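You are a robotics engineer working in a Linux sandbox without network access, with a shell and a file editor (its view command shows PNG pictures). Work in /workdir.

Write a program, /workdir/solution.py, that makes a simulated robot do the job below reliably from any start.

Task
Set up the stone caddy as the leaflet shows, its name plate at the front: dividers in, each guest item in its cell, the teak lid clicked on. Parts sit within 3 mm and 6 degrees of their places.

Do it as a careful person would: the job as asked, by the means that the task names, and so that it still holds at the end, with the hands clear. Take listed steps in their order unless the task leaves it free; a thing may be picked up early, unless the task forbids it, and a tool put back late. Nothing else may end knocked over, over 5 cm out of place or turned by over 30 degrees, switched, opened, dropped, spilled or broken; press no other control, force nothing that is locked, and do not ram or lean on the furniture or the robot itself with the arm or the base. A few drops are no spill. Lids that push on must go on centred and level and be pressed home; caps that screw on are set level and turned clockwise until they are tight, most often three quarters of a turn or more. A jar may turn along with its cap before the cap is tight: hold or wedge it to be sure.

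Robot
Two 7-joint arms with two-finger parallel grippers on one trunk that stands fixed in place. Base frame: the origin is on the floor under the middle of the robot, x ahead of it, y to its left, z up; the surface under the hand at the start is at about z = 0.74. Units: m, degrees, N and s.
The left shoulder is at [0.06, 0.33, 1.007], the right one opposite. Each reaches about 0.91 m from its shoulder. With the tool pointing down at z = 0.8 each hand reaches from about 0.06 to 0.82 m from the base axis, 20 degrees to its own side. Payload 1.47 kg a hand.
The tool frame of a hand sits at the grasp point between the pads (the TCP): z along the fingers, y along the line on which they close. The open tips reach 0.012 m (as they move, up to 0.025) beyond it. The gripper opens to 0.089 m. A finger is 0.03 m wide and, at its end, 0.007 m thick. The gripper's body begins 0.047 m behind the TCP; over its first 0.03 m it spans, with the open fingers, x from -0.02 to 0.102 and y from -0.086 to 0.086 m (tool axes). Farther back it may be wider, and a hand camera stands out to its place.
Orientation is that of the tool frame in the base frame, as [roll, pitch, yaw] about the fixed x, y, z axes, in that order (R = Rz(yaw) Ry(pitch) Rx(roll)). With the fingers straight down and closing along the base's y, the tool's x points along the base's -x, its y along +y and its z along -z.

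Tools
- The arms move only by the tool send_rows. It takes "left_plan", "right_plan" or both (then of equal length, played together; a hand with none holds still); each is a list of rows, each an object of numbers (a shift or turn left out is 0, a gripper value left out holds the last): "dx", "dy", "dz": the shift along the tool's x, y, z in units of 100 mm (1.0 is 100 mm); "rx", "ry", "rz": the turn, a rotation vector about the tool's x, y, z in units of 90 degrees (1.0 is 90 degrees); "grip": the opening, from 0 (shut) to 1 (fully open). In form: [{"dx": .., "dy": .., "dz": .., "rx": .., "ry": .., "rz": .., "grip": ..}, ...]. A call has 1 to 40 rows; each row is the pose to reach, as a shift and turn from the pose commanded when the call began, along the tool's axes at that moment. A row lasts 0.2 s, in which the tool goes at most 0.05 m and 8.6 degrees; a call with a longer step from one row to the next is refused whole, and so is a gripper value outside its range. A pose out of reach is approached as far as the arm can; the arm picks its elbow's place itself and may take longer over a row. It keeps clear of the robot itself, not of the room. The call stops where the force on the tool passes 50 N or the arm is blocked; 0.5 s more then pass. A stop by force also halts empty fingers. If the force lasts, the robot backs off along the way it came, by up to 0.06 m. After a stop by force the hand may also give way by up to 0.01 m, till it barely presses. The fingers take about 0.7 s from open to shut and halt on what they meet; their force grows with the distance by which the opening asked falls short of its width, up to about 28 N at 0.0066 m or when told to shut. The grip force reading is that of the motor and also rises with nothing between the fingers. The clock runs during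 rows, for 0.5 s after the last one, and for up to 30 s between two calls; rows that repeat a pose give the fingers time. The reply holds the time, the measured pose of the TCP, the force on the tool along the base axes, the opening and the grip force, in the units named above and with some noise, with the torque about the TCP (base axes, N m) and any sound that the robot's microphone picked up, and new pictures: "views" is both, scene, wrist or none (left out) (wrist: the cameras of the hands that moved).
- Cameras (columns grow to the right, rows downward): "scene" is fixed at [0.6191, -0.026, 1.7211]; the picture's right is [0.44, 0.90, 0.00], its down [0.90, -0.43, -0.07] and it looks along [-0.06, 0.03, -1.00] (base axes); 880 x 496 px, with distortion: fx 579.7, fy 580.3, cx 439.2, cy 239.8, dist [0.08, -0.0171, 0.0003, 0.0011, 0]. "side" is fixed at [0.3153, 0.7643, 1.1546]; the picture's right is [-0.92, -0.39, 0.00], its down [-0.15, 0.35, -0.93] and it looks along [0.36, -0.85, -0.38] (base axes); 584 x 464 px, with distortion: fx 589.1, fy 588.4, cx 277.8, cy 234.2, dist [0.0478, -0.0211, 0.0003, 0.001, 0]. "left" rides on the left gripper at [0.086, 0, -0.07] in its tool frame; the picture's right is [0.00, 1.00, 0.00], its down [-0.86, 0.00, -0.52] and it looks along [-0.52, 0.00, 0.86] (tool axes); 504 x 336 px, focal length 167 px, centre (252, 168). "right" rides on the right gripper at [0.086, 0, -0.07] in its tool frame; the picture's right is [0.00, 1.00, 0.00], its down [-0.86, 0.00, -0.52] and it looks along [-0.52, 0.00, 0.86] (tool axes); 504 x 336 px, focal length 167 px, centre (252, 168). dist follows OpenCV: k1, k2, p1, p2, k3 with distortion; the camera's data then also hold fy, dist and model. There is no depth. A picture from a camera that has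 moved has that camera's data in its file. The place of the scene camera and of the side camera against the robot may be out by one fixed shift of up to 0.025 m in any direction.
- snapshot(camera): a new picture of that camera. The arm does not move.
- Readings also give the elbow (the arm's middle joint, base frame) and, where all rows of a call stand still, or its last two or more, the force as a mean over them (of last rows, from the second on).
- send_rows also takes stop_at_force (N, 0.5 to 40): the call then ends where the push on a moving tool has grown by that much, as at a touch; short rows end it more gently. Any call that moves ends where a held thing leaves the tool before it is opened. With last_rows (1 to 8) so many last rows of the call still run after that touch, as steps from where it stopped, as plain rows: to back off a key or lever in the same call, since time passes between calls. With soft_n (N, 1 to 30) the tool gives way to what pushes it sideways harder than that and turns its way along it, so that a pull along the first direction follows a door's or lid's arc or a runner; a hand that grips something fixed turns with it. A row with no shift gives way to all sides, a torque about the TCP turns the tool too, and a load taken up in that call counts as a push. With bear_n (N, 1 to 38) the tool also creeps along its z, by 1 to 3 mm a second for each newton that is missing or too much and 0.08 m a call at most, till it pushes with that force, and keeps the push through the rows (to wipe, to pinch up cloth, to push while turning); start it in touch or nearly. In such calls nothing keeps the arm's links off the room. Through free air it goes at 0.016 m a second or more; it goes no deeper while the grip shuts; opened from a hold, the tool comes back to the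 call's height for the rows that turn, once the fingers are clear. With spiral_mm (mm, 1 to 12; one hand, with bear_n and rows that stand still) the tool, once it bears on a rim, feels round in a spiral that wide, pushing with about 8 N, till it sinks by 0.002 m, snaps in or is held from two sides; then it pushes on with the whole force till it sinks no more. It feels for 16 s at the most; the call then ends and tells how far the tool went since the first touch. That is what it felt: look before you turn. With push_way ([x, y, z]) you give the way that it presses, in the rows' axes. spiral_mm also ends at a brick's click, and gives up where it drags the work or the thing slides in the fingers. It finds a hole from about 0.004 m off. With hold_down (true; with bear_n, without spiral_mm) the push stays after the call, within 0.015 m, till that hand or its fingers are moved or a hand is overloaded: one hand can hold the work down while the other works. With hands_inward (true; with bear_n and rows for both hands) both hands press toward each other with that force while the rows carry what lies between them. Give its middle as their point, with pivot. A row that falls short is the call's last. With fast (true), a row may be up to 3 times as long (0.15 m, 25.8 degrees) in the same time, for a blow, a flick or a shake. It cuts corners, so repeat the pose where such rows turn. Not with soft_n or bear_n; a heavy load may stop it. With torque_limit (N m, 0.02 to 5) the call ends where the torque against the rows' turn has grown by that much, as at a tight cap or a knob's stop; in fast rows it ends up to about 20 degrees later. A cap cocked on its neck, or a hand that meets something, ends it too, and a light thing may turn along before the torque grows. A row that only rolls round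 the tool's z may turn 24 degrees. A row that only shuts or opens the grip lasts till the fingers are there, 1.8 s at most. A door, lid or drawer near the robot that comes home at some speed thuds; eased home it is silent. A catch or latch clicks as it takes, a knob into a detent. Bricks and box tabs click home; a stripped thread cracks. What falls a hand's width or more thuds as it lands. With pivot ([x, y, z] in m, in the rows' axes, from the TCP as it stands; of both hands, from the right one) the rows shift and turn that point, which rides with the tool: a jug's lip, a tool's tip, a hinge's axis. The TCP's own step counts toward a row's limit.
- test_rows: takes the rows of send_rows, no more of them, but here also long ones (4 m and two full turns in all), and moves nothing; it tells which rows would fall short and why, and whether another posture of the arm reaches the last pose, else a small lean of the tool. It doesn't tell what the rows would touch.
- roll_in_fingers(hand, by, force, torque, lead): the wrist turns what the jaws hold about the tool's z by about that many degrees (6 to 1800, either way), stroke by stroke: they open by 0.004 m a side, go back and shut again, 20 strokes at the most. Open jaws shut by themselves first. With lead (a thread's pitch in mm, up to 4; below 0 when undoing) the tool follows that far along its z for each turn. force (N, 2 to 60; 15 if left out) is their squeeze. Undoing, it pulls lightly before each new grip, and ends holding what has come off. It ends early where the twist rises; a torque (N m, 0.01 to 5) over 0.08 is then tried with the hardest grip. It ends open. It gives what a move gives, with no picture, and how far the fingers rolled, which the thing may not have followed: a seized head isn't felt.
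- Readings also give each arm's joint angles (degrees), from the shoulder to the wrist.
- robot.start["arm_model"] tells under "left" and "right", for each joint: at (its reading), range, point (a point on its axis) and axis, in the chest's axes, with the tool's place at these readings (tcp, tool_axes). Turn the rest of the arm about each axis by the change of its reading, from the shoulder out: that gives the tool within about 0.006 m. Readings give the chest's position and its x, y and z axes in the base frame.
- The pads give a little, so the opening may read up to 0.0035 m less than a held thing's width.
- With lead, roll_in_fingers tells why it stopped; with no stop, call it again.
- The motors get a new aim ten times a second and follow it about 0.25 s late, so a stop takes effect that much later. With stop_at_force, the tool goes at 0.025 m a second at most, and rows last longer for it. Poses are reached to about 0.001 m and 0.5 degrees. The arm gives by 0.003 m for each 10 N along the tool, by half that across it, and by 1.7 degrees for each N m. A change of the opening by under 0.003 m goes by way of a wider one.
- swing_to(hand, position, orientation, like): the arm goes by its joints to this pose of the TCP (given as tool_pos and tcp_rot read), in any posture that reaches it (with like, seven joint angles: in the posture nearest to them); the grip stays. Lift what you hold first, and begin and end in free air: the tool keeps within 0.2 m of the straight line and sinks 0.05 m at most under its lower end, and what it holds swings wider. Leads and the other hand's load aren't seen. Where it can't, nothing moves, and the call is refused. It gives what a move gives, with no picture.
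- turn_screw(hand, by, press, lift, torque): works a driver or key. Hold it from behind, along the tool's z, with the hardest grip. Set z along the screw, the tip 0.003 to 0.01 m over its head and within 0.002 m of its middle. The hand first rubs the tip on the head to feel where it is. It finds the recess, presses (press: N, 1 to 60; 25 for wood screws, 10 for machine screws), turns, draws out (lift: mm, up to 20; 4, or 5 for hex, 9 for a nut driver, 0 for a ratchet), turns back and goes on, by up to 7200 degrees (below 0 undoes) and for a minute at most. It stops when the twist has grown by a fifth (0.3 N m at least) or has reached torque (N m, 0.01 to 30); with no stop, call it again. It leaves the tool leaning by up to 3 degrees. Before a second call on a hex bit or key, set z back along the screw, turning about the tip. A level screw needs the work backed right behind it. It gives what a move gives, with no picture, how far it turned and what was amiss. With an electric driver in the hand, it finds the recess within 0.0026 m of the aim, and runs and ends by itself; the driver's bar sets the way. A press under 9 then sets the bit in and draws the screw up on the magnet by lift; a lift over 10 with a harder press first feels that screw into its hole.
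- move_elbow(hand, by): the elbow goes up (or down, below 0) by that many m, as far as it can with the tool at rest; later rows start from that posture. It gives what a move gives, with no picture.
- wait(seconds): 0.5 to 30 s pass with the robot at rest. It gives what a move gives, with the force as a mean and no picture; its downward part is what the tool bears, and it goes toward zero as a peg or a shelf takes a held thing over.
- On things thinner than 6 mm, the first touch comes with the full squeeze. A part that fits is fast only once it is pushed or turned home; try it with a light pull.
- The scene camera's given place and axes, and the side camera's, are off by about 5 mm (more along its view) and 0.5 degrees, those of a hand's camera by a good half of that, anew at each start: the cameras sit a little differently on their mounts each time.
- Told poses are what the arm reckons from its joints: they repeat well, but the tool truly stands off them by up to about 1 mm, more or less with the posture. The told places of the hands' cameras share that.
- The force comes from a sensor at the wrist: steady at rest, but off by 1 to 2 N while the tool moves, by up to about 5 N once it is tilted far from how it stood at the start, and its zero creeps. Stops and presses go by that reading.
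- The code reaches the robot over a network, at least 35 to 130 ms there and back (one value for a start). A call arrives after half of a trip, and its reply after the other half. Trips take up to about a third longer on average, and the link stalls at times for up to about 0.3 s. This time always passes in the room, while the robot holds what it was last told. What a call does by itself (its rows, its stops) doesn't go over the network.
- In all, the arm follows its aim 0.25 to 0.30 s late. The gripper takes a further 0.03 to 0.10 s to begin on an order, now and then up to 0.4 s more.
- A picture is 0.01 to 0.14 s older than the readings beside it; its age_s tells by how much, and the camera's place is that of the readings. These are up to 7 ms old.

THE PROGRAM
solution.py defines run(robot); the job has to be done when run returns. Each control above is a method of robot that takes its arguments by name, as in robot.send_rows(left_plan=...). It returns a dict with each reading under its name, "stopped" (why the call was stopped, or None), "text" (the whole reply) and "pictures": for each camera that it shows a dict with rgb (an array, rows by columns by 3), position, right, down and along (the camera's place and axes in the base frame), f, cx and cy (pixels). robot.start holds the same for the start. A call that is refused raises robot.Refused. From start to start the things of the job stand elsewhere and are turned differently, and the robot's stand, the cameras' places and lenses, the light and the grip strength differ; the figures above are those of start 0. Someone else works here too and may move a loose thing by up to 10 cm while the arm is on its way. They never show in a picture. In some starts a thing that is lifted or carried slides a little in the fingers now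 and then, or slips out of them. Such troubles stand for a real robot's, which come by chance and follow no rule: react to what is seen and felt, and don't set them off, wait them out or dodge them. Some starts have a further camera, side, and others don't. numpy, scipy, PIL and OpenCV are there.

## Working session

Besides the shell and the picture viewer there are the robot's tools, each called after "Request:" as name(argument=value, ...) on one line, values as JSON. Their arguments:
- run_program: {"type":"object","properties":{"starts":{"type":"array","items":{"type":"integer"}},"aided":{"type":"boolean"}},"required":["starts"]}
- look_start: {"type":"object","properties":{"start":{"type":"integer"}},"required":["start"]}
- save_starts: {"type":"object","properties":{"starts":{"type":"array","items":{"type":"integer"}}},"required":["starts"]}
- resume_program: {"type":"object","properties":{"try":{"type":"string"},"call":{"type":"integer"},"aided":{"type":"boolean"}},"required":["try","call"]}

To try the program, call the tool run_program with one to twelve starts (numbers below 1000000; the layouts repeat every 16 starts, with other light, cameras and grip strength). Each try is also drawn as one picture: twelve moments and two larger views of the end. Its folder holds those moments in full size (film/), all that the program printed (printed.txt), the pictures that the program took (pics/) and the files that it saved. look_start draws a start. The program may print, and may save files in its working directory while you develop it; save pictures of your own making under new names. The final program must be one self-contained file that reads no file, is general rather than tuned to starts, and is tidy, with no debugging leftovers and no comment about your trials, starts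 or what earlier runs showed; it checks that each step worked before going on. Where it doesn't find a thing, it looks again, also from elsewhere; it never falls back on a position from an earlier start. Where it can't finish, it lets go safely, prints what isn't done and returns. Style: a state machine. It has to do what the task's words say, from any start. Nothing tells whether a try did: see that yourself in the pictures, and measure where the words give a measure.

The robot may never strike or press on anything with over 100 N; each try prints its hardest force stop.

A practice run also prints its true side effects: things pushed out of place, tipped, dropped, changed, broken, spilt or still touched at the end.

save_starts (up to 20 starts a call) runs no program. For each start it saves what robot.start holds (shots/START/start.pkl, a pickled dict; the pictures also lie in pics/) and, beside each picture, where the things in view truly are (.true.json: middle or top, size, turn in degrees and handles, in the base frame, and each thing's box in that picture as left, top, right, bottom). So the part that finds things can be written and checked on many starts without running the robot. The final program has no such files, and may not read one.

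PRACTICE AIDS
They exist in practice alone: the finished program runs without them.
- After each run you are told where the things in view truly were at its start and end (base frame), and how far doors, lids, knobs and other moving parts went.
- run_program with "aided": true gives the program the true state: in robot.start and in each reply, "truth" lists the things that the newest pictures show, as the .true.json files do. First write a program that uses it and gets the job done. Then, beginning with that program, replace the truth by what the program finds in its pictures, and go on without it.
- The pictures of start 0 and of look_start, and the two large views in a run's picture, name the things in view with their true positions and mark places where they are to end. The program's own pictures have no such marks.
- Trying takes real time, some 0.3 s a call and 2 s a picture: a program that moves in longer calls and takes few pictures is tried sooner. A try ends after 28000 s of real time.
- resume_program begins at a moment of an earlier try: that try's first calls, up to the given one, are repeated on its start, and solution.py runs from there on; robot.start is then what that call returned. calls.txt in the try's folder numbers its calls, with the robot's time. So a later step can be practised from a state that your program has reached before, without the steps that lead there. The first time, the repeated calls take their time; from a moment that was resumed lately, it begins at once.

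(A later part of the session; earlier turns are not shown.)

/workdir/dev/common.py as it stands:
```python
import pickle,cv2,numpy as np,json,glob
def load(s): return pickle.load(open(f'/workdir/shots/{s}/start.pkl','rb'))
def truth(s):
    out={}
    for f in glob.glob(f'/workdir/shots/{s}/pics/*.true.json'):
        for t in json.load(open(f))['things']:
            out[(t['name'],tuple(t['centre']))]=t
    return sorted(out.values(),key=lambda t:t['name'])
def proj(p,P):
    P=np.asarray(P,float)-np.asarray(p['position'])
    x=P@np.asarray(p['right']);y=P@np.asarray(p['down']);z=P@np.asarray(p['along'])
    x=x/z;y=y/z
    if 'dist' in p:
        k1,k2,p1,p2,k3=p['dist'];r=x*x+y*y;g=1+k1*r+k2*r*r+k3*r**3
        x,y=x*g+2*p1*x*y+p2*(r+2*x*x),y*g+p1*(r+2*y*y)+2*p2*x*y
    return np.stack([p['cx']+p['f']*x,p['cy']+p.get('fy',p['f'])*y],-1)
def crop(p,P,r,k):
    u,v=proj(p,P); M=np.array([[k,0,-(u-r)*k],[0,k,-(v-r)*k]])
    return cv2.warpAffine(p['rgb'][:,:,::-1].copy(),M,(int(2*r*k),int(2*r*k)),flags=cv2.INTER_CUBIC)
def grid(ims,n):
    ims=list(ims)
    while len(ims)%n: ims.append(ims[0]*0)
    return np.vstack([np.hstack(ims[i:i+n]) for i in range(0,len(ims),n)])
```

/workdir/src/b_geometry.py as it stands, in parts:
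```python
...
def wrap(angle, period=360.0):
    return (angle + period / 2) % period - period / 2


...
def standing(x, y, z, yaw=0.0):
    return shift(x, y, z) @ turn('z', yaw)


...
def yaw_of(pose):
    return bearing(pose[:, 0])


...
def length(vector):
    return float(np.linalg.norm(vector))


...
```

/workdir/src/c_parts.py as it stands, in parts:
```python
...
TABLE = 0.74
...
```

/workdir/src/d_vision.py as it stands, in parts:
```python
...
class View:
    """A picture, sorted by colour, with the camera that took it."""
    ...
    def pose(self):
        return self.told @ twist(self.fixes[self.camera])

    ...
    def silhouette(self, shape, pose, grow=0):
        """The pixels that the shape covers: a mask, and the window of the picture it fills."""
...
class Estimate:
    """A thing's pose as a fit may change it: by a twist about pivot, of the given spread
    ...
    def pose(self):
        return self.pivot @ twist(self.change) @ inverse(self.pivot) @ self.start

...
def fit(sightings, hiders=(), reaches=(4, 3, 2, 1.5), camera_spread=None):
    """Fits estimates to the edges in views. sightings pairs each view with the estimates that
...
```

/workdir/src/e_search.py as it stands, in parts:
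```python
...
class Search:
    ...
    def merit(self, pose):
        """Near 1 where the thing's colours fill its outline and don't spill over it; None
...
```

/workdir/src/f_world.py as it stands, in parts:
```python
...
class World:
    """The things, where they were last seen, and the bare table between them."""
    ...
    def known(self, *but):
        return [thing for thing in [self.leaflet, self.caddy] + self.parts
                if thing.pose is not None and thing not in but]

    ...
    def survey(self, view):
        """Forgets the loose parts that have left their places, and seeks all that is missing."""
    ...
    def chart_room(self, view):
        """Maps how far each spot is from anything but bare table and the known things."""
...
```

Request:
run_program(starts=[0,1,5,8,9,15], aided=true)

```text
start 0: the program ran to its end; ended at 10 s after 3 calls; force stops 0; side effects: none; picture: runs/007_start0/film.png
truly, at the start (base frame, m): stone caddy middle [0.625, 0.125, 0.76], turned -39.0 degrees; long divider middle [0.543, 0.318, 0.766], turned -86.0 degrees; short divider middle [0.587, 0.321, 0.766], turned -86.0 degrees; short divider middle [0.632, 0.325, 0.766], turned -86.0 degrees; guest shampoo bottle middle [0.452, 0.104, 0.786], turned -179.0 degrees; guest body lotion bottle middle [0.439, -0.028, 0.786], turned -90.0 degrees; guest shower gel bottle middle [0.673, -0.151, 0.786], turned 167.0 degrees; bath salts box middle [0.778, -0.168, 0.769], turned -146.0 degrees; shower cap box middle [0.627, -0.283, 0.769], turned 92.0 degrees; cotton jar middle [0.595, -0.037, 0.766], turned -38.0 degrees; teak lid middle [0.521, -0.047, 0.747], turned 37.0 degrees; divider stand middle [0.587, 0.321, 0.748], turned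 -86.0 degrees
truly, at the end (base frame, m): stone caddy middle [0.625, 0.125, 0.76], turned -39.0 degrees; long divider middle [0.543, 0.318, 0.766], turned -86.0 degrees; short divider middle [0.587, 0.321, 0.766], turned -86.0 degrees; short divider middle [0.632, 0.325, 0.766], turned -86.0 degrees; guest shampoo bottle middle [0.452, 0.104, 0.786], turned -179.0 degrees; guest body lotion bottle middle [0.439, -0.028, 0.786], turned -90.0 degrees; guest shower gel bottle middle [0.673, -0.151, 0.786], turned 167.0 degrees; bath salts box middle [0.778, -0.168, 0.769], turned -146.0 degrees; shower cap box middle [0.627, -0.283, 0.769], turned 92.0 degrees; cotton jar middle [0.595, -0.037, 0.766], turned -38.0 degrees; teak lid middle [0.521, -0.047, 0.747], turned 37.0 degrees; divider stand middle [0.587, 0.321, 0.748], turned -86.0 degrees
left 5.2 None [0.27 0.41 1.  ] [-21.9, -52.9, 0.5, 152.2, 0.7, 80.7, 68.1] [-0.1269, 0.2541, 1.226]
right 10.1 None [ 0.27 -0.41  1.  ] [-21.9, -52.8, 0.6, 152.1, 0.6, 80.7, 68.4] [-0.1272, -0.2539, 1.2259]

start 1: the program ran to its end; ended at 10 s after 3 calls; force stops 0; side effects: none; picture: runs/007_start1/film.png
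truly, at the start (base frame, m): stone caddy middle [0.608, -0.014, 0.76], turned -96.0 degrees; long divider middle [0.486, 0.222, 0.766], turned -116.0 degrees; short divider middle [0.527, 0.203, 0.766], turned -116.0 degrees; short divider middle [0.567, 0.183, 0.766], turned -116.0 degrees; guest shampoo bottle middle [0.585, -0.168, 0.786], turned -139.0 degrees; guest body lotion bottle middle [0.366, -0.262, 0.786], turned -23.0 degrees; guest shower gel bottle middle [0.419, -0.195, 0.786], turned 147.0 degrees; bath salts box middle [0.386, 0.002, 0.769], turned 8.0 degrees; shower cap box middle [0.501, -0.15, 0.769], turned 14.0 degrees; cotton jar middle [0.481, -0.397, 0.766], turned 5.0 degrees; teak lid middle [0.498, -0.232, 0.747], turned -60.0 degrees; divider stand middle [0.527, 0.203, 0.748], turned -116.0 degrees
truly, at the end (base frame, m): stone caddy middle [0.608, -0.014, 0.76], turned -96.0 degrees; long divider middle [0.486, 0.222, 0.766], turned -116.0 degrees; short divider middle [0.527, 0.203, 0.766], turned -116.0 degrees; short divider middle [0.567, 0.183, 0.766], turned -116.0 degrees; guest shampoo bottle middle [0.585, -0.168, 0.786], turned -139.0 degrees; guest body lotion bottle middle [0.366, -0.262, 0.786], turned -23.0 degrees; guest shower gel bottle middle [0.419, -0.195, 0.786], turned 147.0 degrees; bath salts box middle [0.386, 0.002, 0.769], turned 8.0 degrees; shower cap box middle [0.501, -0.15, 0.769], turned 14.0 degrees; cotton jar middle [0.481, -0.397, 0.766], turned 5.0 degrees; teak lid middle [0.498, -0.232, 0.747], turned -60.0 degrees; divider stand middle [0.527, 0.203, 0.748], turned -116.0 degrees
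left 5.0 None [0.27 0.41 1.  ] [-22.1, -52.9, 1.0, 152.2, 0.6, 80.6, 68.3] [-0.127, 0.253, 1.2252]
right 9.8 None [ 0.27 -0.41  1.  ] [-21.5, -52.6, 0.4, 152.0, 0.5, 80.8, 68.6] [-0.1271, -0.2559, 1.2269]

start 5: the program ran to its end; ended at 10 s after 3 calls; force stops 0; side effects: none; picture: runs/007_start5/film.png
truly, at the start (base frame, m): stone caddy middle [0.625, 0.068, 0.76], turned -121.0 degrees; long divider middle [0.503, 0.28, 0.766], turned -129.0 degrees; short divider middle [0.539, 0.252, 0.766], turned -129.0 degrees; short divider middle [0.574, 0.224, 0.766], turned -129.0 degrees; guest shampoo bottle middle [0.612, -0.066, 0.786], turned 160.0 degrees; guest body lotion bottle middle [0.782, -0.049, 0.786], turned -40.0 degrees; guest shower gel bottle middle [0.46, -0.166, 0.786], turned -34.0 degrees; bath salts box middle [0.594, -0.193, 0.769], turned 130.0 degrees; shower cap box middle [0.871, -0.237, 0.769], turned -69.0 degrees; cotton jar middle [0.485, 0.099, 0.766], turned 49.0 degrees; teak lid middle [0.699, -0.12, 0.747], turned -115.0 degrees; divider stand middle [0.539, 0.252, 0.748], turned -129.0 degrees
truly, at the end (base frame, m): stone caddy middle [0.625, 0.068, 0.76], turned -121.0 degrees; long divider middle [0.503, 0.28, 0.766], turned -129.0 degrees; short divider middle [0.539, 0.252, 0.766], turned -129.0 degrees; short divider middle [0.574, 0.224, 0.766], turned -129.0 degrees; guest shampoo bottle middle [0.612, -0.066, 0.786], turned 160.0 degrees; guest body lotion bottle middle [0.782, -0.049, 0.786], turned -40.0 degrees; guest shower gel bottle middle [0.46, -0.166, 0.786], turned -34.0 degrees; bath salts box middle [0.594, -0.193, 0.769], turned 130.0 degrees; shower cap box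 middle [0.871, -0.237, 0.769], turned -69.0 degrees; cotton jar middle [0.485, 0.099, 0.766], turned 49.0 degrees; teak lid middle [0.699, -0.12, 0.747], turned -115.0 degrees; divider stand middle [0.539, 0.252, 0.748], turned -129.0 degrees
left 5.2 None [0.27 0.41 1.  ] [-22.0, -52.9, 0.6, 152.3, 0.7, 80.6, 68.2] [-0.1272, 0.2538, 1.2251]
right 10.1 None [ 0.27 -0.41  1.  ] [-21.3, -53.1, 0.2, 152.3, 0.3, 80.6, 68.9] [-0.129, -0.2559, 1.225]

start 8: the program ran to its end; ended at 8 s after 3 calls; force stops 0; side effects: none; picture: runs/007_start8/film.png
truly, at the start (base frame, m): stone caddy middle [0.623, -0.083, 0.76], turned -94.0 degrees; long divider middle [0.501, 0.059, 0.766], turned -79.0 degrees; short divider middle [0.545, 0.068, 0.766], turned -79.0 degrees; short divider middle [0.589, 0.077, 0.766], turned -79.0 degrees; guest shampoo bottle middle [0.438, -0.255, 0.786], turned -176.0 degrees; guest body lotion bottle middle [0.626, -0.431, 0.786], turned -113.0 degrees; guest shower gel bottle middle [0.435, -0.323, 0.786], turned 58.0 degrees; bath salts box middle [0.701, -0.206, 0.769], turned -17.0 degrees; shower cap box middle [0.485, -0.068, 0.769], turned -149.0 degrees; cotton jar middle [0.8, -0.297, 0.766], turned 87.0 degrees; teak lid middle [0.528, -0.268, 0.747], turned 64.0 degrees; divider stand middle [0.545, 0.068, 0.748], turned -79.0 degrees
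truly, at the end (base frame, m): stone caddy middle [0.623, -0.083, 0.76], turned -94.0 degrees; long divider middle [0.501, 0.059, 0.766], turned -79.0 degrees; short divider middle [0.545, 0.068, 0.766], turned -79.0 degrees; short divider middle [0.589, 0.077, 0.766], turned -79.0 degrees; guest shampoo bottle middle [0.438, -0.255, 0.786], turned -176.0 degrees; guest body lotion bottle middle [0.626, -0.431, 0.786], turned -113.0 degrees; guest shower gel bottle middle [0.435, -0.323, 0.786], turned 58.0 degrees; bath salts box middle [0.701, -0.206, 0.769], turned -17.0 degrees; shower cap box middle [0.485, -0.068, 0.769], turned -149.0 degrees; cotton jar middle [0.8, -0.297, 0.766], turned 87.0 degrees; teak lid middle [0.528, -0.268, 0.747], turned 64.0 degrees
left 5.1 None [0.27  0.411 1.   ] [-21.9, -52.5, 0.6, 152.0, 0.5, 80.8, 68.3] [-0.126, 0.2549, 1.2269]
right 7.5 None [ 0.27 -0.41  1.  ] [-21.8, -53.0, 0.6, 152.3, 0.7, 80.7, 68.2] [-0.1279, -0.2541, 1.225]

start 9: the program ran to its end; ended at 7 s after 3 calls; force stops 0; side effects: none; picture: runs/007_start9/film.png
truly, at the start (base frame, m): stone caddy middle [0.766, 0.102, 0.76], turned -87.0 degrees; long divider middle [0.636, 0.308, 0.766], turned -59.0 degrees; short divider middle [0.675, 0.331, 0.766], turned -59.0 degrees; short divider middle [0.713, 0.354, 0.766], turned -59.0 degrees; guest shampoo bottle middle [0.63, -0.134, 0.786], turned 165.0 degrees; guest body lotion bottle middle [0.75, -0.172, 0.786], turned -58.0 degrees; guest shower gel bottle middle [0.493, -0.074, 0.786], turned 172.0 degrees; bath salts box middle [0.508, -0.185, 0.769], turned 57.0 degrees; shower cap box middle [0.622, 0.08, 0.769], turned 73.0 degrees; cotton jar middle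 [0.645, -0.306, 0.766], turned 17.0 degrees; teak lid middle [0.531, 0.069, 0.747], turned -177.0 degrees
truly, at the end (base frame, m): stone caddy middle [0.766, 0.102, 0.76], turned -87.0 degrees; long divider middle [0.636, 0.308, 0.766], turned -59.0 degrees; short divider middle [0.675, 0.331, 0.766], turned -59.0 degrees; short divider middle [0.713, 0.354, 0.766], turned -59.0 degrees; guest shampoo bottle middle [0.63, -0.134, 0.786], turned 165.0 degrees; guest body lotion bottle middle [0.75, -0.172, 0.786], turned -58.0 degrees; guest shower gel bottle middle [0.493, -0.074, 0.786], turned 172.0 degrees; bath salts box middle [0.508, -0.185, 0.769], turned 57.0 degrees; shower cap box middle [0.622, 0.08, 0.769], turned 73.0 degrees; cotton jar middle [0.645, -0.306, 0.766], turned 17.0 degrees; teak lid middle [0.531, 0.069, 0.747], turned -177.0 degrees
left 2.1 None [0.27 0.41 1.  ] [-21.5, -52.8, 0.6, 152.1, 0.4, 80.6, 68.5] [-0.1268, 0.256, 1.2259]
right 7.0 None [ 0.27 -0.41  1.  ] [-22.1, -52.7, 0.9, 152.1, 0.6, 80.8, 68.3] [-0.126, -0.2529, 1.2258]

start 15: the program ran to its end; ended at 7 s after 3 calls; force stops 0; side effects: none; picture: runs/007_start15/film.png
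truly, at the start (base frame, m): stone caddy middle [0.674, 0.043, 0.76], turned -170.0 degrees; long divider middle [0.629, 0.233, 0.766], turned -106.0 degrees; short divider middle [0.672, 0.22, 0.766], turned -106.0 degrees; short divider middle [0.715, 0.207, 0.766], turned -106.0 degrees; guest shampoo bottle middle [0.564, -0.235, 0.786], turned -76.0 degrees; guest body lotion bottle middle [0.514, -0.126, 0.786], turned 34.0 degrees; guest shower gel bottle middle [0.644, -0.351, 0.786], turned -171.0 degrees; bath salts box middle [0.43, -0.051, 0.769], turned 128.0 degrees; shower cap box middle [0.72, -0.227, 0.769], turned 164.0 degrees; cotton jar middle [0.416, -0.196, 0.766], turned 18.0 degrees; teak lid middle [0.632, -0.149, 0.747], turned -105.0 degrees
truly, at the end (base frame, m): stone caddy middle [0.674, 0.043, 0.76], turned -170.0 degrees; long divider middle [0.629, 0.233, 0.766], turned -106.0 degrees; short divider middle [0.672, 0.22, 0.766], turned -106.0 degrees; short divider middle [0.715, 0.207, 0.766], turned -106.0 degrees; guest shampoo bottle middle [0.564, -0.235, 0.786], turned -76.0 degrees; guest body lotion bottle middle [0.514, -0.126, 0.786], turned 34.0 degrees; guest shower gel bottle middle [0.644, -0.351, 0.786], turned -171.0 degrees; bath salts box middle [0.43, -0.051, 0.769], turned 128.0 degrees; shower cap box middle [0.72, -0.227, 0.769], turned 164.0 degrees; cotton jar middle [0.416, -0.196, 0.766], turned 18.0 degrees; teak lid middle [0.632, -0.149, 0.747], turned -105.0 degrees
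left 2.4 None [0.27  0.41  0.999] [-21.7, -53.0, 0.8, 152.4, 0.4, 80.4, 68.8] [-0.128, 0.254, 1.225]
right 7.2 None [ 0.27 -0.41  1.  ] [-21.9, -52.8, 0.8, 152.2, 0.7, 80.7, 68.4] [-0.1269, -0.254, 1.226]
```

```bash
cd /workdir/dev && cat >> lib.py <<'E'
NM={'shampoo':'guest shampoo bottle','body lotion':'guest body lotion bottle','shower gel':'guest shower gel bottle','bath salts':'bath salts box','shower cap':'shower cap box','cotton jar':'cotton jar','teak lid':'teak lid','long divider':'long divider','first short divider':'short divider','second short divider':'short divider','caddy':'stone caddy'}
def outline(v,things,col=(0,255,0)):
    im=v.rgb[:,:,::-1].astype(np.uint8).copy()
    for th in things:
        mask,win=v.silhouette(th.shape,th.pose); full=np.zeros(v.size,np.uint8); full[win]=mask
        cv2.drawContours(im,cv2.findContours(full,0,1)[0],-1,col,1)
    return im
def surveyed(pic,T):
    w=World(); v=View('scene',pic,w.fixes); w.survey(v)
    t=[t for t in T if t['name']=='stone caddy'][0]; P=standing(*t['centre'][:2],TABLE,t['yaw'])
    v.fixes['scene'][:3]=-v.told[:3,:3].T@(w.caddy.pose[:3,3]-P[:3,3])
    fit([(v,[Estimate(w.caddy.shape,w.caddy.colours,P,np.zeros(6))])],camera_spread=(.02,.02,.015,.5,.5,.5))
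    for th in w.known(): th.pose=None
    w.caddy.pose=P; w.survey(v); w.chart_room(v); w.front_known=True
    return w,v
E
cat > t5.py <<'E'
from lib import *
import time
ims=[]
for s in (0,1,5,8,9,15):
    t0=time.time()
    r=pickle.load(open(f'/workdir/runs/007_start{s}/scene.pkl','rb')); T=truth(s)
    w,v=surveyed(r['pictures']['scene'],T); out=[]
    for th in w.parts:
        if th.pose is None: out.append(th.name+' NONE'); continue
        t=min([t for t in T if t['name']==NM[th.name]],key=lambda t:length(th.middle-t['centre']))
        out.append('%s%s %.2f %.0f%s'%(th.name[:3],'!' if th.rest!='upright' else '',w.merit(v,th),length(th.middle-t['centre'])*1000,' %.0fd'%wrap(yaw_of(th.pose)-t['yaw'],th.period) if th.period else ''))
    print(s,'%.1fs'%(time.time()-t0),' | '.join(out))
    room=cv2.cvtColor(np.uint8(np.clip(w.room[::-1,::-1]*4000,0,200)+55*(w.room[::-1,::-1]>0)),cv2.COLOR_GRAY2BGR)
    ims.append(np.hstack([cv2.resize(outline(v,w.known()),(532,300),interpolation=cv2.INTER_AREA),room[:300]]))
cv2.imwrite('out/a.png',grid(ims,2))
E
python t5.py
```

```text
0 17.8s lon 0.68 2 0d | fir 0.78 6 1d | sec 0.78 6 1d | sha 0.96 1 | bod 0.98 1 | sho 0.62 2 | bat 0.88 1 1d | sho 0.93 0 0d | cot 0.96 1 | tea 0.80 1
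1 16.5s lon 0.79 1 -0d | fir 0.80 1 -0d | sec 0.81 1 -0d | sha 0.93 2 | bod 0.96 2 | sho 0.70 2 | bat 0.92 2 1d | sho 0.89 2 1d | cot 0.91 3 | tea 0.85 2
5 18.1s lon 0.61 4 0d | fir 0.80 1 1d | sec 0.82 4 1d | sha 0.98 1 | bod 0.93 2 | sho 0.62 3 | bat 0.86 1 -3d | sho 0.93 2 -2d | cot 0.87 1 | tea 0.82 1
8 19.8s lon 0.79 1 1d | fir 0.83 1 1d | sec 0.81 1 1d | sha 0.91 2 | bod 0.97 2 | sho 0.89 2 | bat 0.95 1 -1d | sho 0.90 0 0d | cot 0.94 2 | tea 0.88 1
9 14.7s lon 0.74 1 1d | fir 0.82 2 1d | sec 0.81 1 1d | sha 0.89 3 | bod 0.96 3 | sho 0.79 2 | bat 0.95 3 0d | sho 0.90 1 -0d | cot 0.93 4 | tea 0.85 1
15 10.0s lon 0.59 1 -0d | fir 0.78 1 -0d | sec 0.80 0 -0d | sha 0.96 2 | bod 0.93 2 | sho 0.68 4 | bat 0.86 2 -0d | sho 0.88 3 -0d | cot 0.81 3 | tea 0.77 2
```

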